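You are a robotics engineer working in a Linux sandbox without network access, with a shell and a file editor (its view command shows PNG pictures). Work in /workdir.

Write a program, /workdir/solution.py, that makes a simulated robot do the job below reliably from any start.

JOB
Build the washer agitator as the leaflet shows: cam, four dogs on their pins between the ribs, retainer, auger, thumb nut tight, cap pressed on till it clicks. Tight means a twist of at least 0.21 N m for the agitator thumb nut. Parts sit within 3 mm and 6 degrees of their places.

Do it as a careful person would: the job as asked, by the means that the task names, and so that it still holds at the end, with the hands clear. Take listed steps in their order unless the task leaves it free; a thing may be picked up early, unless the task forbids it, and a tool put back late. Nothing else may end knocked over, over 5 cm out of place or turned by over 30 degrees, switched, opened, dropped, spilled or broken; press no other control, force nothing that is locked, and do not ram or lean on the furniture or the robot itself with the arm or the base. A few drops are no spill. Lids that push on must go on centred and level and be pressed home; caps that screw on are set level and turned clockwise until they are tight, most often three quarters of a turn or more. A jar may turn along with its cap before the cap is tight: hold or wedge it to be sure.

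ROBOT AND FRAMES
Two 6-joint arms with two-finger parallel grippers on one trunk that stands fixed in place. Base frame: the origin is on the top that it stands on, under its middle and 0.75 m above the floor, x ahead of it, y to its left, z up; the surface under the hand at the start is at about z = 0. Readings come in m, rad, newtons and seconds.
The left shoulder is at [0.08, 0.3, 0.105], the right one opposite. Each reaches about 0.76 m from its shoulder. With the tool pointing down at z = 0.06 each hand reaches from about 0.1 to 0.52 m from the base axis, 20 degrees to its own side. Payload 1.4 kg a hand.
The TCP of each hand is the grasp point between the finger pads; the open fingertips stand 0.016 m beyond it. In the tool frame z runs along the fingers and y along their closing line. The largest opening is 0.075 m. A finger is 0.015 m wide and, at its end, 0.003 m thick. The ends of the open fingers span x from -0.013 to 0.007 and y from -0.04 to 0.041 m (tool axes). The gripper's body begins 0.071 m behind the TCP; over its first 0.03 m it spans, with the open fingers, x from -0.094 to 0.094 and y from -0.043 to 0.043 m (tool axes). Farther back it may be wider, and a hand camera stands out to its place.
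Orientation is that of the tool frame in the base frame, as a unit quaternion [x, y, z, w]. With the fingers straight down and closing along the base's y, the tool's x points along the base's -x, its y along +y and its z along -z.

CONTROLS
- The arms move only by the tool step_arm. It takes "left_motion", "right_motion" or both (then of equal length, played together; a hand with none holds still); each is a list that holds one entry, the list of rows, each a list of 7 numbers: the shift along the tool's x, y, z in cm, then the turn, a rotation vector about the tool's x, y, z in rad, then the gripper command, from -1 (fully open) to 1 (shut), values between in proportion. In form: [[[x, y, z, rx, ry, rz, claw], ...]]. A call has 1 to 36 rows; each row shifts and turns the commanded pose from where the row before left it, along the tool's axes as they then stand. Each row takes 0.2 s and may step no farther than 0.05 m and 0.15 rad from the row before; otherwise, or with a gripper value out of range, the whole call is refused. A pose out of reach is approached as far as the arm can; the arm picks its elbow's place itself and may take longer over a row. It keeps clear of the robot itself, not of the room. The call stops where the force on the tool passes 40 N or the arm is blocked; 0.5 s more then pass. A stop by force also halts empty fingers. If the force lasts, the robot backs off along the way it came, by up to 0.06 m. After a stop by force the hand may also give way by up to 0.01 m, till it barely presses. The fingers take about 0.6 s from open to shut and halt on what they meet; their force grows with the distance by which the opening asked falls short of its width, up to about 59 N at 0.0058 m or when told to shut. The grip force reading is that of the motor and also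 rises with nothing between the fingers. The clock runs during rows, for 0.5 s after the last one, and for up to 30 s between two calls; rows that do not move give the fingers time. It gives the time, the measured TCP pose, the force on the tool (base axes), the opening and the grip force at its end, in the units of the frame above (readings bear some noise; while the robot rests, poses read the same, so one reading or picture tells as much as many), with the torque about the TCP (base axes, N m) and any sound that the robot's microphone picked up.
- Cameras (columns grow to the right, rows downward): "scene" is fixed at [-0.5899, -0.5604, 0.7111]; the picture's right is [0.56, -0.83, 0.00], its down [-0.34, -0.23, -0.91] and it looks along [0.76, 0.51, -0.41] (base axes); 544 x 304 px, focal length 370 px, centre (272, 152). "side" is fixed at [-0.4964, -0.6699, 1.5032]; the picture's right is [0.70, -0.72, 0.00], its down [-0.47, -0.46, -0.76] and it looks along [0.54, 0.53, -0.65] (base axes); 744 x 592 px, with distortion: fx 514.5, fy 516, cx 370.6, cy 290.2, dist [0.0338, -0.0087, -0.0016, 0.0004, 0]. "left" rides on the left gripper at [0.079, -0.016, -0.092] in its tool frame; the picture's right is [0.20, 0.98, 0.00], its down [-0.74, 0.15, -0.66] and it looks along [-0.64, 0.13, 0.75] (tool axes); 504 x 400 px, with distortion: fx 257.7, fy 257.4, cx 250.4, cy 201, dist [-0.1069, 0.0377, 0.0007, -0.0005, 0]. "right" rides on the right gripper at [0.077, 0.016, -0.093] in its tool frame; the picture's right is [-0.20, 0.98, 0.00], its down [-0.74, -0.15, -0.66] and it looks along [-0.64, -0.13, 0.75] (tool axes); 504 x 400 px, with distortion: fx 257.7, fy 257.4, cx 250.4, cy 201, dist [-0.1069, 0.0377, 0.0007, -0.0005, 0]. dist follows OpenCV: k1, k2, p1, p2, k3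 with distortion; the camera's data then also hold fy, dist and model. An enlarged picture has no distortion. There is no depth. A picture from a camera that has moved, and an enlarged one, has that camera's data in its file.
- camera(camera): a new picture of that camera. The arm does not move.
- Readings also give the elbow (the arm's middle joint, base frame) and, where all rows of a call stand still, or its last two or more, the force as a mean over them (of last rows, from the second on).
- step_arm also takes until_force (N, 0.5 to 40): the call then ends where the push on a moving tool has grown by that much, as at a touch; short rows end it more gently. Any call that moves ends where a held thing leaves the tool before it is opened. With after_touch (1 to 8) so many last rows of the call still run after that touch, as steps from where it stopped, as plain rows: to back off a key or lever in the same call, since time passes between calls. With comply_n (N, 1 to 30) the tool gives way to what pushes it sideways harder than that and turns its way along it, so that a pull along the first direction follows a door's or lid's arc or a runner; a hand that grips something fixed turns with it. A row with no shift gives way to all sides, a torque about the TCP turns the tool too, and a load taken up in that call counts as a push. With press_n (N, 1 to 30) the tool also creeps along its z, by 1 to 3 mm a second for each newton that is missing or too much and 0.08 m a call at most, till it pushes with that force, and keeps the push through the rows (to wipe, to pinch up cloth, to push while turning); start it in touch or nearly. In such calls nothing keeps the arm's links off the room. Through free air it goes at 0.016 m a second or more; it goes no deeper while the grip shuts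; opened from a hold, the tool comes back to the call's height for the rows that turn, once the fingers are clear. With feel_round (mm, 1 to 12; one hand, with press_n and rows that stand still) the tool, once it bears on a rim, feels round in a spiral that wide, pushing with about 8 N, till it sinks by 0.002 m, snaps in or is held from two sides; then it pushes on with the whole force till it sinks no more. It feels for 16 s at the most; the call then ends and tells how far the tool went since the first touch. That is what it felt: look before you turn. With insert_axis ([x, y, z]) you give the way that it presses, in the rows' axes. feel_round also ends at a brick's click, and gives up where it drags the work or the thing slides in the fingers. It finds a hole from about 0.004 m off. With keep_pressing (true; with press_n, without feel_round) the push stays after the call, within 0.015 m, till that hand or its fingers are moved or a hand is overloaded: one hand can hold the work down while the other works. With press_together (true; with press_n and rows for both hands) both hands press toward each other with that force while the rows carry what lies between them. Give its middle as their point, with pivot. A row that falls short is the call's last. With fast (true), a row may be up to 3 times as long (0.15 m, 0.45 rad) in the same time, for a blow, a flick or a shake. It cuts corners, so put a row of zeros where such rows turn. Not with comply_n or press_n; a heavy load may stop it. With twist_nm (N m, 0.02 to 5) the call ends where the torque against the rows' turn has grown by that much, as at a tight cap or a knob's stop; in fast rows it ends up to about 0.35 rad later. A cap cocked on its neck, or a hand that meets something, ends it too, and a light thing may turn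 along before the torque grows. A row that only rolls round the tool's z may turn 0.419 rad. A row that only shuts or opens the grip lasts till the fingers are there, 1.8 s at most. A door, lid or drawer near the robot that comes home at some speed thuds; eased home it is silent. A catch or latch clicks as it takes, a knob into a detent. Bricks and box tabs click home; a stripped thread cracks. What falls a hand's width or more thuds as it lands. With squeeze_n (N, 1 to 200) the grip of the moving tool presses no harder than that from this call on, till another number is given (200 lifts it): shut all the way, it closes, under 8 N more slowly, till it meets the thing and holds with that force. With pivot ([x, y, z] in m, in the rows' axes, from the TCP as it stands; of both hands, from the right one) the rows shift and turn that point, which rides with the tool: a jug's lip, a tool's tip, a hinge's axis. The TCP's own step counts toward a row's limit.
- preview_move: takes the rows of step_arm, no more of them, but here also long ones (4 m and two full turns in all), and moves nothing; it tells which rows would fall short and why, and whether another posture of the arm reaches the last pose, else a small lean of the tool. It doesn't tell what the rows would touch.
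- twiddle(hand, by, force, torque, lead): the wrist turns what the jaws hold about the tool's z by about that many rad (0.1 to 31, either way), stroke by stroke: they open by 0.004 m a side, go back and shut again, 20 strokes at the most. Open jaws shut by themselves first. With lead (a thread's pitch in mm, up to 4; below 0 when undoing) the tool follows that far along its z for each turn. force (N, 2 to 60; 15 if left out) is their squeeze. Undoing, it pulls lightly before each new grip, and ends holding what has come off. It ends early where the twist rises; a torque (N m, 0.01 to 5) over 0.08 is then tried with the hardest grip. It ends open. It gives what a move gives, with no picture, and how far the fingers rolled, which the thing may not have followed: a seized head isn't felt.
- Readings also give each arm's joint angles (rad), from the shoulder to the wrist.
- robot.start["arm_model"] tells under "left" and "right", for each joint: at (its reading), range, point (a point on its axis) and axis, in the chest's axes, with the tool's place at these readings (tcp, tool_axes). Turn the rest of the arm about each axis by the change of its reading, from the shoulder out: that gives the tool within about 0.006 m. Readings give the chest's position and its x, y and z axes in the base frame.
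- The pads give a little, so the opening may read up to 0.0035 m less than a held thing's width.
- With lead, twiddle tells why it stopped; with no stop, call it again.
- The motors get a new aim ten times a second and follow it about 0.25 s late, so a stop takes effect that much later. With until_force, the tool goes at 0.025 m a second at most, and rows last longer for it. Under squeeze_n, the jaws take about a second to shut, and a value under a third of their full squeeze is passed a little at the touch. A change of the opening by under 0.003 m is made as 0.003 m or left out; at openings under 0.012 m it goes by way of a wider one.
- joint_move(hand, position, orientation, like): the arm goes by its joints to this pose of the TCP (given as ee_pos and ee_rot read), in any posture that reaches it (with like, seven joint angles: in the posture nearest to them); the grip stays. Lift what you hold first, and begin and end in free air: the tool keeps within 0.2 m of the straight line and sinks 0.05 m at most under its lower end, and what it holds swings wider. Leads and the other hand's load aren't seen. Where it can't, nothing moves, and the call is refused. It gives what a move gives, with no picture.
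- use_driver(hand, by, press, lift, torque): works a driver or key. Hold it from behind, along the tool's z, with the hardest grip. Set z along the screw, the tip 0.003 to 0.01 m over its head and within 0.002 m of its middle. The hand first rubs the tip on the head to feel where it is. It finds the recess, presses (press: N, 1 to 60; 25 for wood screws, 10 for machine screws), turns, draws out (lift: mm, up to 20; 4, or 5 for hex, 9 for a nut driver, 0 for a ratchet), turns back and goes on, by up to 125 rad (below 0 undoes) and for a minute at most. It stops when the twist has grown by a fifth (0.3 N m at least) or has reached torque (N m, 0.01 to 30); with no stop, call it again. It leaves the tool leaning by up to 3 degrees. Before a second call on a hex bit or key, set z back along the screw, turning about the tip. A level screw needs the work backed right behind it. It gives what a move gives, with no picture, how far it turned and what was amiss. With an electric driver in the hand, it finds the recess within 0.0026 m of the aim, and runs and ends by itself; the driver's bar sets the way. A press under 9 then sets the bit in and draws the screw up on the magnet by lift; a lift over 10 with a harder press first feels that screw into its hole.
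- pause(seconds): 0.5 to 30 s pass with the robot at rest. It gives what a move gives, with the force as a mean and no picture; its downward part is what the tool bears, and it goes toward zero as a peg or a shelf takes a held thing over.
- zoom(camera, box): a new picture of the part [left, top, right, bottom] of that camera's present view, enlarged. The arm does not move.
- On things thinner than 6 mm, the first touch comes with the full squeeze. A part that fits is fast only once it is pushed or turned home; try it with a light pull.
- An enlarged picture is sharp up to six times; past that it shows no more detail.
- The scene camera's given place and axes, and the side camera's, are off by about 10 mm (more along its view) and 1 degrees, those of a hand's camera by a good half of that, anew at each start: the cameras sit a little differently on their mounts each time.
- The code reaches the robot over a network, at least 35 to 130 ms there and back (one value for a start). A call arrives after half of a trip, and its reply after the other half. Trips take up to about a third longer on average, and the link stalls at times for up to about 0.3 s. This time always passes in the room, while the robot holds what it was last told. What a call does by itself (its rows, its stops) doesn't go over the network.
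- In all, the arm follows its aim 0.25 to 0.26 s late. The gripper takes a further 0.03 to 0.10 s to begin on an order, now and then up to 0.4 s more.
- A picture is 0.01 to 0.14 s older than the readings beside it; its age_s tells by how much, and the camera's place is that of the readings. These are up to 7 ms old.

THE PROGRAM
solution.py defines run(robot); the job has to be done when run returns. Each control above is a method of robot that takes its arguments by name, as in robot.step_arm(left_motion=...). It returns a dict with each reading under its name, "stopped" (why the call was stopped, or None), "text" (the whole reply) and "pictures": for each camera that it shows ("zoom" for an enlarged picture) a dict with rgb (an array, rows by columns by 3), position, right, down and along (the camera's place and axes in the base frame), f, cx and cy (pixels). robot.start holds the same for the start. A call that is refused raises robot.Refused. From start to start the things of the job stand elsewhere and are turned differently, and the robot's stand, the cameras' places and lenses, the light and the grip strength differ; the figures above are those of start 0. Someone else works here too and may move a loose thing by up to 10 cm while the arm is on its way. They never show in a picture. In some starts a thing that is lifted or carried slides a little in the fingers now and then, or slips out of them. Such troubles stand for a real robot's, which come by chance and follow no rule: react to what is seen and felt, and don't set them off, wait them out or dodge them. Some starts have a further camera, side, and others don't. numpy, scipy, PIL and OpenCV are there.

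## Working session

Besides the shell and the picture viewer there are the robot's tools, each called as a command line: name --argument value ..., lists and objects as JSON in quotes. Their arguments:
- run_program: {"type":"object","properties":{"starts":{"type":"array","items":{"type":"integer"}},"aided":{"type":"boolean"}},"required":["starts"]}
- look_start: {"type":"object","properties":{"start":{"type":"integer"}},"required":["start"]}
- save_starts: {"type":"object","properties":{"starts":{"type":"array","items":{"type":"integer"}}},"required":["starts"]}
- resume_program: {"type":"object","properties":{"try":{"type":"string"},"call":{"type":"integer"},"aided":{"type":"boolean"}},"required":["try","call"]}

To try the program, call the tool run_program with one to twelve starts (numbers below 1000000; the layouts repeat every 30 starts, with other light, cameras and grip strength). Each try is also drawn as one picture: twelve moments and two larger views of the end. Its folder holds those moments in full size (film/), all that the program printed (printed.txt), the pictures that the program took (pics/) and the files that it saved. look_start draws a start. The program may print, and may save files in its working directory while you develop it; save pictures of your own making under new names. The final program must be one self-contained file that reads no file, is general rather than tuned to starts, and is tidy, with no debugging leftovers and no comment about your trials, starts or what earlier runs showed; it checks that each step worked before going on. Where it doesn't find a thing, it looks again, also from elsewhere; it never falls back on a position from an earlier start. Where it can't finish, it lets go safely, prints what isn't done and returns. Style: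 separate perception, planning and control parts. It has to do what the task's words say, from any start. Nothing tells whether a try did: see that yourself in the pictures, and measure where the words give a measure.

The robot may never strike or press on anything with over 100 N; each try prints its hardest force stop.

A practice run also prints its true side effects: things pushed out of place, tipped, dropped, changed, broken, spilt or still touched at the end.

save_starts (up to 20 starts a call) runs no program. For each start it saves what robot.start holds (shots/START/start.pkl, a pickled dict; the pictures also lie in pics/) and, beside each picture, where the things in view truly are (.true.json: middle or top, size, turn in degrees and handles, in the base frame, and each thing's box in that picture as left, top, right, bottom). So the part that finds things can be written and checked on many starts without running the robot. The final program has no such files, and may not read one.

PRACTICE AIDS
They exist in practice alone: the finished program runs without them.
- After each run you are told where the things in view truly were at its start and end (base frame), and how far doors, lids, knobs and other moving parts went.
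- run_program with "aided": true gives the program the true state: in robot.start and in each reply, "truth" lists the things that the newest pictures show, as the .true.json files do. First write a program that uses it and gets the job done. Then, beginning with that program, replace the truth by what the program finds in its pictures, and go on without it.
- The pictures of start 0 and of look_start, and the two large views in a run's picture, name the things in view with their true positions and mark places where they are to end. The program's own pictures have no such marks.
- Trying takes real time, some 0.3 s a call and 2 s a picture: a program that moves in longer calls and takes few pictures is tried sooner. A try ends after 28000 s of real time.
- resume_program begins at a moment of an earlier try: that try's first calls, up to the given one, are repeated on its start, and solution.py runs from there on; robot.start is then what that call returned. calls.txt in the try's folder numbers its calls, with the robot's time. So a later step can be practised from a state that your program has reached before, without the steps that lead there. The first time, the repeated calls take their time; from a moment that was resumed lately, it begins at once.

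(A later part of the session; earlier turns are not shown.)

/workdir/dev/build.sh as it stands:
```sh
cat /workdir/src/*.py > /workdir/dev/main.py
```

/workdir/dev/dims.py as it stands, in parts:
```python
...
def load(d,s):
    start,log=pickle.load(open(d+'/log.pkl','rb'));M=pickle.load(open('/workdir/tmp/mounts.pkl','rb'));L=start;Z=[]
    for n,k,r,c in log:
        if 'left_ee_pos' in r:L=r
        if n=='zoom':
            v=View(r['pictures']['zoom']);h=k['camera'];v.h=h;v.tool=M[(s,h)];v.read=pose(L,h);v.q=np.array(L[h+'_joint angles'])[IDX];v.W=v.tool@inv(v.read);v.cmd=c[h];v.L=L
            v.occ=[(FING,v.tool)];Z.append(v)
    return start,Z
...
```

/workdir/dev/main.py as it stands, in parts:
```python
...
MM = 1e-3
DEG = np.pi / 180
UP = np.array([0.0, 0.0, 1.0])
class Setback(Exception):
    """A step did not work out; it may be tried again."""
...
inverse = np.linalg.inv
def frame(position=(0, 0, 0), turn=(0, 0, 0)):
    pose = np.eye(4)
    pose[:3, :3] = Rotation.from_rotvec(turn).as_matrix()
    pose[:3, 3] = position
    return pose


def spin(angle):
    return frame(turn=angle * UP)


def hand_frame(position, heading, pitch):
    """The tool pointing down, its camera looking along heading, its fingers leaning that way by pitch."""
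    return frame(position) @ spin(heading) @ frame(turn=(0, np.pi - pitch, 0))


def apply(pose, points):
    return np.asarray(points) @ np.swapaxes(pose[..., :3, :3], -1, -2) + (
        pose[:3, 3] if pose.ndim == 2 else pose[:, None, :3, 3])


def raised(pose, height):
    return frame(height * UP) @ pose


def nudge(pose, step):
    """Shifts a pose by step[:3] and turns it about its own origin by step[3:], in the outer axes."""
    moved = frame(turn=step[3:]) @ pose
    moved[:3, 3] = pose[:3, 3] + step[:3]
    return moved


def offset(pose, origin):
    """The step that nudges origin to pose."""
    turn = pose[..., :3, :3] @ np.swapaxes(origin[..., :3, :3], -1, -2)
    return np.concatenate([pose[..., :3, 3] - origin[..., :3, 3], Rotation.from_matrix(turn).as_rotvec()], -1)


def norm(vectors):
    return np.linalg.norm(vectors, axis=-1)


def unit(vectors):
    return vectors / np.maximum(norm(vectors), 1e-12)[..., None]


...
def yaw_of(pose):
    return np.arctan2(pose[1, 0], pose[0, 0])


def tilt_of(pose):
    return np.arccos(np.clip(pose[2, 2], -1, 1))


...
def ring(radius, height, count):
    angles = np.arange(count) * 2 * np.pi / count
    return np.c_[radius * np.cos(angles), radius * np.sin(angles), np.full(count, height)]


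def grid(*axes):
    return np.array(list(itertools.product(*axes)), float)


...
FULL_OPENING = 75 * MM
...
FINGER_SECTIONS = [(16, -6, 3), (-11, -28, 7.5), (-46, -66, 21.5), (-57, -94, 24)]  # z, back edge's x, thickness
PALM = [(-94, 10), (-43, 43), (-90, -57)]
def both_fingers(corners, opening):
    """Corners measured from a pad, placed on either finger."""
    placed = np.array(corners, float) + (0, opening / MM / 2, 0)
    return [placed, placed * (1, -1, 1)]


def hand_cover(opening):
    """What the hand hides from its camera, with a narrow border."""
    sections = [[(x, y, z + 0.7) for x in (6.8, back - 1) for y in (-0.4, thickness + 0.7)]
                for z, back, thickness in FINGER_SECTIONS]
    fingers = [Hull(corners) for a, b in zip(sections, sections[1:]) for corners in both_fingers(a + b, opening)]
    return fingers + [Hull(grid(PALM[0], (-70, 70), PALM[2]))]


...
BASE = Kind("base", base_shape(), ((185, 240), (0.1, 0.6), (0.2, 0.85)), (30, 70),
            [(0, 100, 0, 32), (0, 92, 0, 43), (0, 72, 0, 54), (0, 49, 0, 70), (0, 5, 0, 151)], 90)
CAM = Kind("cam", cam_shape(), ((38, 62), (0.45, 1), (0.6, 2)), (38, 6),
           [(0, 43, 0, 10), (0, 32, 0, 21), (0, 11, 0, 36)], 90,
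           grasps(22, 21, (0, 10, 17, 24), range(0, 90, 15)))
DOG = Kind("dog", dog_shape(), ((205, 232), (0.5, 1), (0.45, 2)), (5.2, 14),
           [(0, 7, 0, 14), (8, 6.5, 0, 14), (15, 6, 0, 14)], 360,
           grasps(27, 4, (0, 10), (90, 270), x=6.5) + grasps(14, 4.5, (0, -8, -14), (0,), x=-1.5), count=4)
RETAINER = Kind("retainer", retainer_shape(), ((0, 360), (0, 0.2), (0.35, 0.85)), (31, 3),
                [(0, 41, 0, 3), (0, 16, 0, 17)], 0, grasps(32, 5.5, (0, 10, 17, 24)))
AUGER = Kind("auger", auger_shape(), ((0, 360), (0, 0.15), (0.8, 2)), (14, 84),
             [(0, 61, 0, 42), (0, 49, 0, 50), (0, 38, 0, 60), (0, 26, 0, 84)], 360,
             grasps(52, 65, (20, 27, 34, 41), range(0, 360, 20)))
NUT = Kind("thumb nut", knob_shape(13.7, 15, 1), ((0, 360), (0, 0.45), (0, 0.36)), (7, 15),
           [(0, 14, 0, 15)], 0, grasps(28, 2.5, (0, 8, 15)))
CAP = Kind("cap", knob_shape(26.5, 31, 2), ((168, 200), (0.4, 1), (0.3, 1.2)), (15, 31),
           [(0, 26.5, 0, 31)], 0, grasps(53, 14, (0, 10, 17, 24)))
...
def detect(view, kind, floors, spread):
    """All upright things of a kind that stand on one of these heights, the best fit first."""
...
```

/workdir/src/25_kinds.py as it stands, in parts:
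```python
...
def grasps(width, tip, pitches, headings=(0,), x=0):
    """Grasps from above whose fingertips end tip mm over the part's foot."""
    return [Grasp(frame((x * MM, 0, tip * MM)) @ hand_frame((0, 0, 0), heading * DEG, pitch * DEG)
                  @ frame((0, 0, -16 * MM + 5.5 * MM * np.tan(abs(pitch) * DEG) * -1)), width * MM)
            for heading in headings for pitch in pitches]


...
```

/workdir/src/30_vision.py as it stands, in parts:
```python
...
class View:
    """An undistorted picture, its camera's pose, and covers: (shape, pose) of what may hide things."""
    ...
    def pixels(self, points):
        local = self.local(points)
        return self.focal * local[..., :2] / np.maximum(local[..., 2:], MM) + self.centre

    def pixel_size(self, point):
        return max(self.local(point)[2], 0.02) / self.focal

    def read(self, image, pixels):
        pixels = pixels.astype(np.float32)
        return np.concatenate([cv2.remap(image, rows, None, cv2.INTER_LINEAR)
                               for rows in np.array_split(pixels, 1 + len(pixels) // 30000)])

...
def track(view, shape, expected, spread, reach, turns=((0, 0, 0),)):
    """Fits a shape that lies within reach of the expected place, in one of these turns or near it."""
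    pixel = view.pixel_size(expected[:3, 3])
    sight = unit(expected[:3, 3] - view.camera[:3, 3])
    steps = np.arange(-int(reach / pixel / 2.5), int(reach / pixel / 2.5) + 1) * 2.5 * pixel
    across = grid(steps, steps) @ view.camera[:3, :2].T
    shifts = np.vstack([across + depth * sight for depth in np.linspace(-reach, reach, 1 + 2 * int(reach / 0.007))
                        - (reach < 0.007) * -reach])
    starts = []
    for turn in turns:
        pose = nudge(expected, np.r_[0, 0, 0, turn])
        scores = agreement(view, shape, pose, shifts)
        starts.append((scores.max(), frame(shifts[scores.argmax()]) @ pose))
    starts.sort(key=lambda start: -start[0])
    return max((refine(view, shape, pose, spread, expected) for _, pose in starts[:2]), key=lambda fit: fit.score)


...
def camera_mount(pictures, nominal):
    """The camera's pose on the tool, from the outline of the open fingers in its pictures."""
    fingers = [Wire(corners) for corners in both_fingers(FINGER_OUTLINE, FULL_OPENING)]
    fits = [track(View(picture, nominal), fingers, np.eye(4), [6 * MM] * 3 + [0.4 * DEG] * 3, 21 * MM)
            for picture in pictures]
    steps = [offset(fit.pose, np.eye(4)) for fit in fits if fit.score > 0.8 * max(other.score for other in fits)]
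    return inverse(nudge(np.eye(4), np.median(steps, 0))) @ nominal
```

```bash
cd /workdir/src
python - <<'E'
s=open('25_kinds.py').read()
s=s.replace("frame((0, 0, -16 * MM + 5.5 * MM * np.tan(abs(pitch) * DEG) * -1))","frame(-(16 + 5.5 * np.tan(abs(pitch) * DEG)) * MM * UP)")
open('25_kinds.py','w').write(s)
s=open('30_vision.py').read()
s=s.replace("""    shifts = np.vstack([across + depth * sight for depth in np.linspace(-reach, reach, 1 + 2 * int(reach / 0.007))
                        - (reach < 0.007) * -reach])
""","""    depths = np.arange(-int(reach / 0.005), int(reach / 0.005) + 1) * 0.005
    shifts = np.vstack([across + depth * sight for depth in depths])
""").replace("[0.4 * DEG] * 3","[0.5 * DEG] * 3")
open('30_vision.py','w').write(s)
E
cat > 40_model.py <<'E'
# ======================================================================================
# Perception: where the hand truly is
# ======================================================================================

JOINTS = [0, 1, 3, 4, 5, 6]  # the readings that belong to real joints


class ArmModel:
    """An arm's kinematics, as its readings have them and as its camera shows them to be."""
    DOUBT = np.r_[0.01, 0.015, 0.025, 0.045, 0.045, 0.045, [1.5 * MM] * 3, [0.008] * 3]

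    def __init__(self, start, hand):
        given = start["arm_model"][hand]
        chest = np.array(start["chest position"])
        self.home, self.limits = np.array(given["at"])[JOINTS], np.array(given["range"])[JOINTS]
        self.points, self.axes = np.array(given["point"])[JOINTS] + chest, unit(np.array(given["axis"])[JOINTS])
        self.home_tool = frame(given["tcp"] + chest, Rotation.from_matrix(np.transpose(given["tool_axes"])).as_rotvec())
        self.errors = np.zeros(12)  # the joints' zero errors, then the tool's shift and turn on the wrist
        self.sightings = []

    def chain(self, joints):
        """For rows of joint angles: the tool's poses, and each joint's point and axis."""
        moved = np.tile(np.eye(4), (len(joints), 1, 1))
        points, axes = [], []
        for point, axis, angles in zip(self.points, self.axes, (joints - self.home).T):
            points.append(moved[:, :3, :3] @ point + moved[:, :3, 3])
            axes.append(moved[:, :3, :3] @ axis)
            link = np.tile(np.eye(4), (len(joints), 1, 1))
            link[:, :3, :3] = Rotation.from_rotvec(angles[:, None] * axis).as_matrix()
            link[:, :3, 3] = point - link[:, :3, :3] @ point
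            moved = moved @ link
        return moved @ self.home_tool, np.stack(points, 1), np.stack(axes, 1)

    def read_poses(self, joints):
        return self.chain(joints)[0]

    def true_poses(self, joints, errors=None):
        errors = self.errors if errors is None else errors
        return self.chain(joints + errors[:6])[0] @ frame(errors[6:9], errors[9:])

    def corrected(self, joints, poses, errors=None):
        """The true poses that go with these joint and pose readings."""
        return self.true_poses(joints, errors) @ inverse(self.read_poses(joints)) @ poses

    def azimuth(self, points):
        return np.arctan2(*(points[..., :2] - self.points[0, :2]).T[::-1])

    def solve(self, poses):
        """Joint readings that truly give these poses, and how far they stay from their limits (< 0: no way)."""
        goals = poses @ inverse(frame(self.errors[6:9], self.errors[9:]))
        joints = np.tile((0, 0.3, 1.5, 1.3, np.pi / 2, 0), (len(goals), 1))
        joints[:, 0] = self.azimuth(goals[:, :3, 3])
        joints[:, 5] = (joints[:, 0] - np.arctan2(goals[:, 1, 0], goals[:, 0, 0])) % (2 * np.pi) - np.pi
        for _ in range(14):
            reached, points, axes = self.chain(joints)
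            miss = offset(goals, reached) * (1, 1, 1, 0.2, 0.2, 0.2)
            rates = np.concatenate([np.cross(axes, reached[:, None, :3, 3] - points), 0.2 * axes], 2)
            step = np.linalg.solve(rates @ rates.transpose(0, 2, 1) + 1e-5 * np.eye(6), rates @ miss[..., None])[..., 0]
            joints += step / np.maximum(1, 2 * np.abs(step).max(1, keepdims=True))
        joints -= self.errors[:6]
        room = np.minimum(joints - self.limits[:, 0], self.limits[:, 1] - joints).min(1)
        return joints, np.where(norm(miss) < 0.2 * MM, room, -1)

    def learn(self, joints, pose, fit, landmark):
        """Adds a sighting of an upright landmark (fit, in the tool's frame) and estimates the errors anew."""
        axes = np.kron(np.eye(2), fit.pose[:3, :3].T)
        doubt = inverse(fit.information + np.eye(6)) + np.diag([0.5 * MM] * 3 + [0.004] * 3) ** 2
        self.sightings.append((joints, pose, fit.pose, np.linalg.cholesky(inverse(doubt)).T, landmark))
        joints, poses, seen, weights, landmarks = zip(*self.sightings)
        joints, poses, seen, weights = map(np.array, (joints, poses, seen, weights))
        distinct = list(dict.fromkeys(landmarks))
        which = [distinct.index(landmark) for landmark in landmarks]

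        def places(unknowns):
            return np.array([nudge(landmark.pose, np.r_[x, y, 0, 0, 0, yaw])
                             for landmark, (x, y, yaw) in zip(distinct, unknowns[12:].reshape(-1, 3))])

        def misfit(unknowns):
            expected = inverse(self.corrected(joints, poses, unknowns[:12])) @ places(unknowns)[which]
            return np.r_[(weights @ offset(expected, seen)[..., None]).ravel(), unknowns[:12] / self.DOUBT]

        best = least_squares(misfit, np.r_[self.errors, np.zeros(3 * len(distinct))], loss="soft_l1", f_scale=2,
                             x_scale=0.01).x
        self.errors = best[:12]
        for landmark, place in zip(distinct, places(best)):
            landmark.pose = place


E
sed -i '/axes = np.kron/d' 40_model.py
cat > 50_planning.py <<'E'
# ======================================================================================
# Planning
# ======================================================================================

FAR_EDGE = 0.44  # the hands avoid the back of the table, where the leaflet and other tall things stand
MAST = (0, 0, 0.06, 0, 1)  # a cylinder: x, y, radius, bottom, top
JOINT_ROOM = 0.03
HOVER = 35 * MM


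def cylinders(things):
    rows = [MAST]
    for thing in things:
        for x, radius, bottom, top in np.array(thing.kind.bulk) * MM:
            low, high = apply(thing.pose, [(x, 0, bottom), (x, 0, top)])
            lean = radius * np.sin(tilt_of(thing.pose))
            rows.append((*(low + high)[:2] / 2, radius + norm((high - low)[:2]) / 2,
                         min(low[2], high[2]) - lean, max(low[2], high[2]) + lean))
    return np.array(rows)


def skin(kind):
    """Points over a part's surface."""
    rings = []
    for x, radius, bottom, top in np.array(kind.bulk) * MM:
        rings += [ring(r, bottom, 6 + int(r / 0.0015)) + (x, 0, 0) for r in np.arange(radius, 0, -0.012)]
        rings.append(ring(radius, top, 6 + int(radius / 0.0015)) + (x, 0, 0))
    return np.vstack(rings)


def hand_points(opening, lens):
    """Points over the fingers, the palm, the wrist and the camera, in the tool's frame."""
    heights, backs, thicknesses = np.array(FINGER_SECTIONS[::-1]).T
    finger = [(x, y, z) for z in np.linspace(16, -57, 9) for y in (0, np.interp(z, heights, thicknesses))
              for x in np.linspace(np.interp(z, heights, backs), 6, 2 + int((16 - z) / 9))]
    palm = grid(np.linspace(*PALM[0], 9), np.linspace(*PALM[1], 8), PALM[2][1:])
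    wrist = [ring(34, z, 10) - (44, 0, 0) for z in (-90, -130, -170, -210)]
    camera = lens / MM + (9, 0, -9) + np.vstack([22 * unit(grid(*[(-1, 0, 1)] * 3)), [(-35, 0, -8), (-60, 0, -10)]])
    return np.vstack([*both_fingers(finger, opening), palm, *wrist, camera]) * MM


def clearance(poses, points, obstacles):
    """For each pose, the least distance from the points that it carries to the obstacles."""
    placed = apply(poses, points).astype(np.float32)
    least = np.full(len(poses), 0.1)
    low, high = placed.min((0, 1)) - 0.03, placed.max((0, 1)) + 0.03
    for x, y, radius, bottom, top in obstacles:
        if low[0] - radius < x < high[0] + radius and low[1] - radius < y < high[1] + radius and top > low[2]:
            beside = np.hypot(placed[..., 0] - x, placed[..., 1] - y) - radius
            least = np.minimum(least, np.maximum(beside, np.abs(placed[..., 2] - (top + bottom) / 2)
                                                 - (top - bottom) / 2).min(1))
    return least


class Planner:
    """Chooses poses and ways for one arm."""

    def __init__(self, model, mount):
        self.model, self.mount = model, mount
        self.random = np.random.default_rng(0)

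    def body(self, opening, load=None):
        points = hand_points(opening, self.mount[:3, 3])
        return points if load is None else np.vstack([points, apply(load.pose, skin(load.kind))])

    def merit(self, poses, body, obstacles, lift=0.0, least=2 * MM):
        """How good it is to have the hand at each pose and up to lift over it; -inf where it cannot be."""
        joints, room = self.model.solve(poses)
        if lift:
            room = np.minimum(room, self.model.solve(raised(poses, lift))[1])
        merit = np.full(len(poses), -np.inf)
        ok = (room > JOINT_ROOM) & (norm(poses[:, :2, 3] - self.model.points[0, :2]) > 0.15)
        if ok.any():
            clear = clearance(poses[ok], body, obstacles)
            if lift:
                clear = np.minimum(clear, clearance(raised(poses[ok], lift / 2), body, obstacles))
            placed = apply(poses[ok], body)
            bulky = placed[:, body[:, 2] < -0.05, 2].min(1) > 0.025
            beyond = np.maximum(placed[..., 0].max(1) - FAR_EDGE, 0)
            merit[ok] = np.where((clear > least) & bulky, np.minimum(room[ok] / 0.15, 1) + np.minimum(clear / 0.01, 1)
                                 - beyond / 0.02 - 0.1 * np.abs(joints[ok, 5]), -np.inf)
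        return merit

    def viewpoints(self, point, distances, body, obstacles):
        """Poses from which the camera sees a point clear of the fingers, the best first."""
        sight = self.mount[:3, :3] @ unit(np.array([0, -0.27, 1]))
        azimuth = self.model.azimuth(point)
        poses = np.array([hand_frame(point, azimuth + heading * DEG, pitch * DEG) @ frame(-self.mount[:3, 3] - far * sight)
                          for heading, pitch, far in grid(range(-120, 121, 20), range(-10, 41, 10), distances)])
        merit = self.merit(poses, body, obstacles, least=20 * MM) - 0.5 * norm(poses[:, :2, 2])
        merit[poses[:, 2, 3] < 0.06] = -np.inf
        return poses[np.argsort(-merit)[:np.isfinite(merit).sum()]]

    def route(self, start, goal, body, obstacles):
        """Joint angles along a short, free way to a pose."""
        ends, room = self.model.solve(goal[None])
        if room[0] < 0:
            raise Setback("a pose is out of reach")

        def along(*stops):
            legs = [np.linspace(a, b, 2 + int(np.abs((b - a) * (1, 1, 1, 0.6, 0.6, 0.4)).max() / 0.03))[1:]
                    for a, b in zip(stops, stops[1:])]
            return np.vstack([stops[0], *legs])

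        def clear(path):
            poses = self.model.true_poses(path)
            placed = apply(poses, body)
            return np.minimum.reduce([clearance(poses, body, obstacles), placed[..., 2].min(1) - 0.011,
                                      FAR_EDGE + 0.05 - placed[..., 0].max(1)])

        def free(path):
            return np.all(clear(path) > np.minimum(15 * MM, np.minimum(
                slack[0] + 0.2 * norm(path - start) * 0.1, slack[1] + 0.2 * norm(path - ends[0]) * 0.1)))

        slack = clear(np.array([start, ends[0]])) - 2 * MM
        if free(along(start, ends[0])):
            return along(start, ends[0])
        for scatter, count in ((0.15, 1), (0.3, 1), (0.25, 2), (0.45, 2)):
            between = start + np.sort(self.random.uniform(size=(60, count, 1)), 1) * (ends[0] - start)
            between = np.clip(between + self.random.normal(0, scatter, between.shape) - (0, 0.5 * scatter, 0, 0, 0, 0),
                              *(self.model.limits + (0.05, -0.05)).T)
            for path in sorted((along(start, *stops, ends[0]) for stops in between), key=len):
                if free(path[::4]) and free(path):
                    return path
        raise Setback("no free way for the arm")


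E
cat > 60_control.py <<'E'
# ======================================================================================
# Control
# ======================================================================================

class Link:
    """The robot and its latest readings."""

    def __init__(self, robot):
        self.robot, self.readings = robot, robot.start

    def call(self, control, **arguments):
        try:
            reply = getattr(self.robot, control)(**arguments)
        except self.robot.Refused as refusal:
            raise Setback(f"{control} was refused: {refusal}") from refusal
        if "left_ee_pos" in reply:
            self.readings = reply
        return reply


class Arm:
    """One arm with its hand and camera. Poses given to it and by it are true ones, not readings."""

    def __init__(self, link, hand):
        self.link, self.hand = link, hand
        self.model = ArmModel(link.robot.start, hand)
        self.aim = self.read_pose
        self.claw = -1.0
        self.load = None  # the Thing in the fingers, posed in the tool's frame
        self.lens = self.link.call("camera", camera=hand)["pictures"][hand]
        axes = Rotation.from_matrix(np.transpose([self.lens[axis] for axis in ("right", "down", "along")]))
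        self.given_mount = inverse(self.read_pose) @ frame(self.lens["position"], axes.as_rotvec())
        self.mount = camera_mount([self.lens], self.given_mount)

    def reading(self, name):
        return np.array(self.link.readings[f"{self.hand}_{name}"], float)

    @property
    def read_pose(self):
        return frame(self.reading("ee_pos"), Rotation.from_quat(self.reading("ee_rot")).as_rotvec())

    @property
    def joints(self):
        return self.reading("joint angles")[JOINTS]

    @property
    def opening(self):
        return float(self.reading("opening"))

    @property
    def tool(self):
        return self.model.corrected(self.joints[None], self.read_pose)[0]

    def look(self, point=None, radius=None):
        """A view from the hand's camera: all of it, or enlarged round a point."""
        camera, covers = self.tool @ self.mount, [(hand_cover(self.opening), self.tool)]
        if point is None:
            return View(self.link.call("camera", camera=self.hand)["pictures"][self.hand], camera, covers)
        whole = View(self.lens, camera)
        half = whole.size / 2 * np.clip(radius / whole.pixel_size(point) / (whole.size[1] / 2), 1 / 5, 1)
        middle = np.clip(whole.pixels(point), half, whole.size - half)
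        reply = self.link.call("zoom", camera=self.hand, box=np.r_[middle - half, middle + half].tolist())
        return View(reply["pictures"]["zoom"], camera, covers)

    def follow(self, aims, **options):
        """Leads the commanded pose through these readings, one row each; tells why it stopped, if it did."""
        for first in range(0, len(aims), 36):
            rows = []
            for aim in aims[first:first + 36]:
                step = offset(inverse(self.aim) @ aim, np.eye(4))
                rows.append([*(100 * step[:3]).tolist(), *step[3:].tolist(), self.claw])
                self.aim = aim
            stopped = self.link.call("step_arm", **{f"{self.hand}_motion": [rows]}, **options)["stopped"]
            if stopped:
                self.aim = self.read_pose
                return stopped
        return None

    def drive(self, path, speed):
        """Moves along rows of joint angles, easing in and out."""
        poses = self.model.read_poses(path)
        steps = offset(poses[1:], poses[:-1])
        rows = np.r_[0, np.cumsum(np.maximum(norm(steps[:, :3]) / (0.2 * speed), norm(steps[:, 3:]) / 0.11) + 1e-9)]
        ticks = np.linspace(0, 1, 2 + int(1.3 * rows[-1]))[1:]
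        at = rows[-1] * (ticks - 0.25 * np.sin(2 * np.pi * ticks) / (2 * np.pi))
        stopped = self.follow(self.model.read_poses(np.transpose([np.interp(at, rows, joint) for joint in path.T])))
        if stopped:
            raise Setback(f"the {self.hand} arm was stopped: {stopped}")

    def glide(self, goal, speed=0.06):
        """Moves the tool in a straight line."""
        start = self.tool
        joints, room = self.model.solve(np.array([nudge(start, share * offset(goal, start))
                                                  for share in np.linspace(0, 1, 8)]))
        if room[1:].min() < -0.02:
            raise Setback("a pose is out of reach")
        self.drive(joints, speed)

    def miss(self, goal, point):
        """The step from the tool's pose to the goal, the shift being that of a point in the tool's frame."""
        return offset(goal @ frame(point), self.tool @ frame(point))

    def shift_aim(self, step, point, **options):
        return self.follow([nudge(self.aim @ frame(point), step) @ frame(-point)], **options)

    def settle(self, goal, point=np.zeros(3), within=0.7 * MM):
        """Works off what the soft joints leave of the way to a goal."""
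        for _ in range(10):
            miss = self.miss(goal, point)
            if norm(miss[:3] * (1, 1, 0.6)) < within and norm(miss[3:]) < 1 * DEG:
                return
            miss[:3] *= min(1, 5 * MM / norm(miss[:3]))
            if self.shift_aim(miss * (0.8, 0.8, 0.8, 0.5, 0.5, 0.5), point):
                raise Setback(f"the {self.hand} arm was stopped")

    def open(self, opening):
        self.claw = float(np.clip(1 - 2 * opening / FULL_OPENING, -1, 1))
        self.follow([self.aim] * 2)

    def shut(self, squeeze):
        self.claw = 1.0
        self.follow([self.aim] * 3, squeeze_n=squeeze)


E
cat > 70_job.py <<'E'
# ======================================================================================
# The job
# ======================================================================================

BOARD = 8 * MM  # the height of the parts boards' floors
ROUGH = np.r_[[15 * MM] * 3, [4 * DEG] * 2, 10 * DEG]  # doubts about poses: before the arm is calibrated,
STANDING = np.r_[5 * MM, 5 * MM, 3 * MM, 0.6 * DEG, 0.6 * DEG, 10 * DEG]  # of a thing that stands upright,
HELD = np.r_[3 * MM, 1 * MM, 3 * MM, 2 * DEG, 5 * DEG, 5 * DEG]  # and of one in the fingers, in the tool's axes


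class Worker:
    """One arm's skills: looking for things, taking them and putting them down."""

    def __init__(self, arm, things):
        self.arm, self.things = arm, things
        self.planner = Planner(arm.model, arm.mount)
        self.side = 1 if arm.hand == "left" else -1

    def obstacles(self, *spared):
        return cylinders([thing for thing in self.things if thing not in spared])

    def body(self):
        return self.planner.body(self.arm.opening, self.arm.load)

    def travel(self, goal):
        path = self.planner.route(self.arm.joints, goal, self.body(), self.obstacles())
        self.arm.drive(path, 0.12 if self.arm.load else 0.18)

    def park(self):
        self.travel(hand_frame((0.27, 0.34 * self.side, 0.2), 0, 17 * DEG))

    def survey_poses(self):
        """High poses from which the camera covers this arm's side of the table."""
        shoulder = self.arm.model.points[0]
        for azimuth, reach, pitch in ((30, 0.25, 20), (0, 0.26, 22), (-30, 0.26, 22), (60, 0.25, 20), (45, 0.2, 12),
                                      (0, 0.2, 12), (-45, 0.2, 12), (15, 0.3, 30), (-15, 0.3, 30), (50, 0.3, 30)):
            heading = -self.side * azimuth * DEG
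            yield hand_frame(np.r_[shoulder[:2], 0.205] + apply(spin(heading), (reach, 0, 0)), heading, pitch * DEG)

    def calibrate(self, kind, floor):
        """Learns the camera's mount and the joints' errors from views of one thing."""
        arm = self.arm
        self.arm.glide(hand_frame(arm.tool[:3, 3] * (0.8, 1, 0) + 0.2 * UP, 0, 20 * DEG), 0.12)
        pictures = [arm.lens]
        for pose in self.survey_poses():
            self.travel(pose)
            pictures.append(arm.link.call("camera", camera=arm.hand)["pictures"][arm.hand])
        return pictures
E
sh ../dev/build.sh; cd ..; cat > solution.py <<'E'
import sys,pickle; sys.path.insert(0,'/workdir/dev')
from main import *
np.set_printoptions(suppress=True,linewidth=200,precision=2)
def run(robot):
    link=Link(robot);out={}
    for h in('left','right'):
        a=Arm(link,h);w=Worker(a,[]);L=[]
        a.glide(hand_frame(a.tool[:3, 3] * (0.8, 1, 0) + 0.2 * UP, 0, 20 * DEG), 0.12)
        for pose in w.survey_poses():
            try:w.travel(pose)
            except Setback as e:print(e);continue
            p=link.call('camera',camera=h)['pictures'][h];L.append((p,a.tool,a.mount,a.joints));print(h,a.joints,offset(a.tool,pose)*1e3)
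        w.park();out[h]=L
    pickle.dump(out,open('survey.pkl','wb'))
E
```

```text
(no output)
```

run_program --starts '[0,21]'

```text
start 0: the program ran to its end; ended at 62 s after 46 calls; force stops 0; side effects: none; picture: runs/010_start0/film.png
truly, at the start (base frame, m): agitator base middle [0.231, -0.101, 0.076], turned 102.0 degrees; agitator cam middle [0.269, 0.341, 0.026], turned -83.0 degrees; agitator dog middle [0.362, 0.372, 0.015], turned 7.0 degrees; agitator dog middle [0.369, 0.321, 0.015], turned 7.0 degrees; agitator dog middle [0.375, 0.269, 0.015], turned 7.0 degrees; agitator dog middle [0.382, 0.207, 0.015], turned -155.0 degrees; dog retainer middle [0.283, 0.225, 0.017], turned -83.0 degrees; agitator auger middle [0.341, -0.356, 0.05], turned -100.0 degrees; agitator thumb nut middle [0.294, -0.453, 0.016], turned 180.0 degrees; agitator cap middle [0.364, -0.474, 0.024], turned -100.0 degrees; dog parts board middle [0.32, 0.288, 0.006], turned -83.0 degrees; spray bottle middle [0.544, -0.332, 0.135], turned 21.0 degrees; spray bottle trigger middle [0.51, -0.345, 0.225], turned to -0.0 degrees (shut 0.0, open 20.0); auger parts board middle [0.334, -0.395, 0.006], turned -100.0 degrees; dish sponge middle [0.619, 0.249, 0.016]; carrot top middle [0.605, -0.475, 0.012], turned -154.0 degrees
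truly, at the end (base frame, m): agitator base middle [0.231, -0.101, 0.076], turned 102.0 degrees; agitator cam middle [0.269, 0.341, 0.026], turned -83.0 degrees; agitator dog middle [0.362, 0.372, 0.015], turned 7.0 degrees; agitator dog middle [0.369, 0.321, 0.015], turned 7.0 degrees; agitator dog middle [0.375, 0.269, 0.015], turned 7.0 degrees; agitator dog middle [0.382, 0.207, 0.015], turned -155.0 degrees; dog retainer middle [0.283, 0.225, 0.017], turned -83.0 degrees; agitator auger middle [0.341, -0.356, 0.05], turned -100.0 degrees; agitator thumb nut middle [0.294, -0.453, 0.016], turned 180.0 degrees; agitator cap middle [0.364, -0.474, 0.024], turned -100.0 degrees; dog parts board middle [0.32, 0.288, 0.006], turned -83.0 degrees; auger parts board middle [0.334, -0.395, 0.006], turned -100.0 degrees; spray bottle trigger middle [0.51, -0.345, 0.225], turned to -0.0 degrees (shut 0.0, open 20.0); spray bottle middle [0.544, -0.332, 0.135], turned 21.0 degrees; carrot top middle [0.605, -0.475, 0.012], turned -154.0 degrees; dish sponge middle [0.619, 0.249, 0.016]
truly, parts that move: spray bottle trigger turns from 0 (shut) to 20 (open) degrees: -0 at the start, -0 to -0 on the way, -0 at the end
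left [ 0.52 -0.18  1.67  1.31  1.56 -0.  ] [ 1.19  0.8  -1.9  -1.18  6.16  3.37]
left [ 0.   -0.18  1.67  1.28  1.57  0.  ] [-1.7  -0.5  -0.8   2.34  9.96 -1.58]
left [-0.52 -0.18  1.67  1.27  1.58  0.01] [ 1.03 -0.9  -0.4  -0.19  2.53  4.12]
left [ 1.05 -0.19  1.68  1.31  1.57  0.  ] [-0.7   0.61 -0.8   2.97  1.48 -0.88]
left [ 0.8  -0.24  1.69  1.47  1.58  0.01] [-0.22 -3.58  1.1  -2.09 -6.93 -7.38]
left [ 0.   -0.24  1.69  1.48  1.57 -0.  ] [ 1.5   0.8   0.4   3.98 -0.84  0.42]
left [-0.78 -0.24  1.69  1.48  1.57 -0.  ] [ 0.28  0.18  0.9   2.45  0.14 -2.9 ]
left [ 0.26 -0.17  1.7   1.09  1.56 -0.  ] [-1.58  0.65  1.1  -4.62  1.96  0.97]
left [-0.26 -0.17  1.7   1.09  1.57  0.  ] [-0.58 -0.35 -0.6   0.28  1.39 -0.08]
left [ 0.87 -0.18  1.71  1.09  1.57  0.  ] [-1.84  2.61 -2.3   1.6   7.76  2.35]
right [ 0.52 -0.18  1.67  1.31  1.57  0.  ] [ 1.99  0.   -0.4   3.89 -1.27 -7.54]
right [ 0.   -0.19  1.67  1.27  1.58  0.  ] [-1.4  -0.3   0.9  -3.16  1.73 -4.69]
right [-0.52 -0.19  1.68  1.27  1.58  0.  ] [-0.77 -0.2  -0.4  -2.44  3.24 -0.69]
right [ 1.04 -0.19  1.67  1.3   1.57  0.  ] [ 1.7   1.59  0.2   9.82 -7.46 -1.86]
right [ 0.79 -0.23  1.69  1.47  1.58  0.  ] [ 2.88  2.58  0.1   2.71 -6.22 -1.49]
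right [ 0.01 -0.24  1.7   1.47  1.58  0.01] [ 1.9   0.8  -0.6  -2.2  -3.04  1.78]
right [-0.78 -0.25  1.7   1.47  1.57  0.  ] [-0.02  0.82 -0.3  -6.7  -0.26  0.75]
right [ 0.25 -0.17  1.7   1.09  1.57  0.  ] [-1.08 -2.55 -0.5   3.68  6.26 -7.35]
right [-0.26 -0.17  1.7   1.09  1.57 -0.  ] [-0.88  0.65 -1.1  -0.54  3.38  1.93]
right [ 0.87 -0.17  1.7   1.09  1.57  0.  ] [-1.04 -0.61  0.3   1.16 -0.62  1.91]

start 21: the program ran to its end; ended at 65 s after 46 calls; force stops 0; side effects: none; picture: runs/010_start21/film.png
truly, at the start (base frame, m): agitator base middle [0.321, -0.104, 0.076], turned -89.0 degrees; agitator cam middle [0.267, 0.357, 0.026], turned -92.0 degrees; agitator dog middle [0.365, 0.373, 0.015], turned -2.0 degrees; agitator dog middle [0.363, 0.321, 0.015], turned -2.0 degrees; agitator dog middle [0.374, 0.259, 0.015], turned 134.0 degrees; agitator dog middle [0.367, 0.216, 0.015], turned -174.0 degrees; dog retainer middle [0.263, 0.241, 0.017], turned -92.0 degrees; agitator auger middle [0.304, -0.333, 0.05], turned -76.0 degrees; agitator thumb nut middle [0.292, -0.471, 0.016], turned -76.0 degrees; agitator cap middle [0.374, -0.431, 0.024], turned -76.0 degrees; dog parts board middle [0.309, 0.297, 0.006], turned -92.0 degrees; auger parts board middle [0.314, -0.372, 0.006], turned -76.0 degrees; spray bottle trigger middle [0.588, -0.323, 0.225], turned to -0.0 degrees (shut 0.0, open 20.0); dish sponge middle [0.595, 0.313, 0.016]; spray bottle middle [0.618, -0.343, 0.135], turned -34.0 degrees; carrot top middle [0.563, -0.504, 0.012], turned -179.0 degrees
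truly, at the end (base frame, m): agitator base middle [0.321, -0.104, 0.076], turned -89.0 degrees; agitator cam middle [0.267, 0.357, 0.026], turned -92.0 degrees; agitator dog middle [0.365, 0.373, 0.015], turned -2.0 degrees; agitator dog middle [0.363, 0.321, 0.015], turned -2.0 degrees; agitator dog middle [0.374, 0.259, 0.015], turned 134.0 degrees; agitator dog middle [0.367, 0.216, 0.015], turned -174.0 degrees; dog retainer middle [0.263, 0.241, 0.017], turned -92.0 degrees; agitator auger middle [0.304, -0.333, 0.05], turned -76.0 degrees; agitator thumb nut middle [0.292, -0.471, 0.016], turned -76.0 degrees; agitator cap middle [0.374, -0.431, 0.024], turned -76.0 degrees; dog parts board middle [0.309, 0.297, 0.006], turned -92.0 degrees; auger parts board middle [0.314, -0.372, 0.006], turned -76.0 degrees; spray bottle trigger middle [0.588, -0.323, 0.225], turned to -0.0 degrees (shut 0.0, open 20.0); spray bottle middle [0.618, -0.343, 0.135], turned -34.0 degrees; dish sponge middle [0.595, 0.313, 0.016]; carrot top middle [0.563, -0.504, 0.012], turned -179.0 degrees
truly, parts that move: spray bottle trigger turns from 0 (shut) to 20 (open) degrees: -0 at the start, -0 to -0 on the way, -0 at the end
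left [ 0.52 -0.18  1.67  1.29  1.57  0.01] [ 4.59 -1.6  -1.3  -3.35 -5.5   9.95]
left [ 0.01 -0.19  1.67  1.28  1.57  0.  ] [-2.8  -1.2  -0.1   2.34  9.96 -1.58]
left [-0.52 -0.19  1.68  1.27  1.58 -0.01] [-1.27  0.6  -1.    4.47  6.21 -3.14]
left [ 1.04 -0.18  1.66  1.32  1.57  0.  ] [ 2.8  -0.89  2.4  -1.14 -2.16 10.14]
left [ 0.79 -0.23  1.68  1.48  1.57  0.  ] [ 1.48 -2.78  2.   -1.83 -4.66 -1.19]
left [ 0.01 -0.24  1.7   1.48  1.57  0.  ] [-0.8  -1.3   0.3   2.62  3.14 -5.76]
left [-0.78 -0.24  1.7   1.48  1.57 -0.  ] [-0.12  0.08 -0.1   2.88  4.84 -5.14]
left [ 0.25 -0.18  1.7   1.09  1.57  0.  ] [-1.18  3.55  1.6  -3.93 -6.45  9.68]
left [-0.26 -0.17  1.7   1.09  1.57 -0.  ] [ -0.68  -2.35   0.3   -0.73  -0.69 -10.76]
left [ 0.87 -0.17  1.7   1.08  1.57  0.01] [ 0.86 -0.69 -0.8  -4.35  2.01  6.25]
right [ 0.52 -0.19  1.68  1.31  1.57 -0.  ] [ 1.09 -0.9  -1.7  -0.54  3.65 -1.89]
right [ 0.01 -0.18  1.67  1.27  1.57  0.01] [-0.7   1.3  -0.    0.38  5.66 -1.96]
right [-0.52 -0.19  1.68  1.27  1.58  0.01] [-0.47  0.6  -0.5  -4.47  1.75 -2.86]
right [ 1.04 -0.2   1.68  1.31  1.57 -0.  ] [-0.8  -1.41 -1.    1.73  1.92 -0.4 ]
right [ 0.8  -0.24  1.69  1.47  1.58  0.01] [ 0.58  2.98  0.8   1.32 -9.17  2.67]
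right [ 0.   -0.24  1.7   1.47  1.58  0.  ] [ 1.5  -0.2  -1.2  -5.96  1.15 -0.63]
right [-0.78 -0.25  1.7   1.48  1.58  0.01] [-0.12  1.32  0.5  -3.79  0.46 -3.57]
right [ 0.26 -0.17  1.7   1.1   1.57 -0.  ] [-1.58 -1.65 -0.8   0.87 11.74  0.52]
right [-0.27 -0.17  1.7   1.09  1.57 -0.  ] [-0.68 -2.25 -0.6  -0.67  5.34 -4.4 ]
right [ 0.87 -0.17  1.7   1.09  1.57 -0.01] [ 1.26 -1.11 -1.9  -5.83  5.22  1.03]
```

```bash
cd /workdir
cat > tmp/t.py <<'E'
import sys,pickle,time; sys.path.insert(0,'/workdir/dev')
from main import *
np.set_printoptions(suppress=True,linewidth=200,precision=3)
ims=[]
for s in(0,21):
  D=pickle.load(open(f'runs/010_start{s}/survey.pkl','rb'))
  for h in D:
    for i,(p,tool,mount,q) in enumerate(D[h]):
        v=View(p,tool@mount,[(hand_cover(.075),tool)]);t=time.time();o=[]
        if i<4 and s==0:ims.append(cv2.resize(p['rgb'],None,fx=.75,fy=.75,interpolation=cv2.INTER_AREA))
        if i>=5:continue
        for k in(BASE,CAM,DOG,RETAINER,AUGER,NUT,CAP):
            for f in detect(v,k,np.arange(-12,21,8)*MM,ROUGH):o.append('%s(%d %d %d|%d %.2f)'%(k.name[:4],*f.pose[:3,3]*1e3,yaw_of(f.pose)/DEG,f.score))
        print(s,h,i,'%.1fs'%(time.time()-t),*o)
cv2.imwrite('tmp/a.png',np.vstack([np.hstack(ims[:4]),np.hstack(ims[4:])])[...,::-1])
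E
python tmp/t.py
```

```text
0 left 0 2.4s dog(366 266 -2|3 0.77) dog(365 319 -5|3 0.69) dog(388 204 -10|-156 0.68) reta(519 31 -5|0 0.52)
0 left 1 2.3s dog(384 196 -7|-156 0.76) dog(363 260 -1|5 0.75) dog(355 366 -3|3 0.73) dog(360 313 -5|1 0.72)
0 left 2 2.0s
0 left 3 3.0s base(213 -93 -6|7 0.70) reta(515 41 0|0 0.55) thum(477 74 22|0 0.53)
0 left 4 3.2s dog(365 267 -5|3 0.77) dog(384 207 -9|-158 0.70) dog(365 321 -9|1 0.69) dog(341 262 20|2 0.57) reta(276 228 1|0 0.88) thum(287 227 -10|0 0.66)
0 right 0 2.9s reta(546 -133 9|0 0.46)
0 right 1 2.3s auge(342 -360 7|-100 0.74) thum(303 -466 0|0 0.59) cap(370 -479 6|0 0.71)
0 right 2 2.1s auge(336 -359 3|-70 0.72) thum(286 -452 17|0 0.71) cap(363 -477 1|0 0.81)
0 right 3 2.5s base(238 -101 2|12 0.71) thum(263 183 22|0 0.76)
0 right 4 3.0s base(232 -105 1|12 0.58)
21 left 0 3.2s base(317 -107 3|85 0.71) dog(377 313 18|-6 0.75) dog(394 245 19|132 0.74) dog(396 207 8|-177 0.73) dog(399 324 -8|-8 0.68) reta(555 73 20|0 0.72)
21 left 1 2.5s dog(375 224 13|-178 0.77) dog(376 331 -1|-8 0.72) dog(379 385 3|-7 0.71) dog(399 258 -8|132 0.62) reta(520 91 19|0 0.50)
21 left 2 2.0s dog(363 388 -6|-7 0.66)
21 left 3 2.7s base(320 -126 17|87 0.79) dog(424 192 -8|-179 0.67) dog(402 190 11|-178 0.66) thum(378 -98 20|0 0.52)
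21 left 4 2.8s dog(393 197 14|-177 0.80) dog(389 307 5|-7 0.76) dog(398 235 16|132 0.76) dog(426 236 -9|139 0.68) reta(281 229 11|0 0.91) thum(299 230 -16|0 0.66)
21 right 0 2.9s base(310 -116 -6|4 0.61) reta(547 -95 -12|0 0.45)
21 right 1 2.5s auge(296 -337 4|-71 0.62) thum(550 -336 -4|0 0.56) cap(372 -435 -6|0 0.74)
21 right 2 2.2s thum(281 -458 13|0 0.64) cap(367 -421 -5|0 0.78)
21 right 3 2.7s base(324 -119 -4|4 0.61) thum(390 -169 7|0 0.48)
21 right 4 2.8s base(316 -118 -7|3 0.67) thum(289 -60 -11|0 0.52)
```

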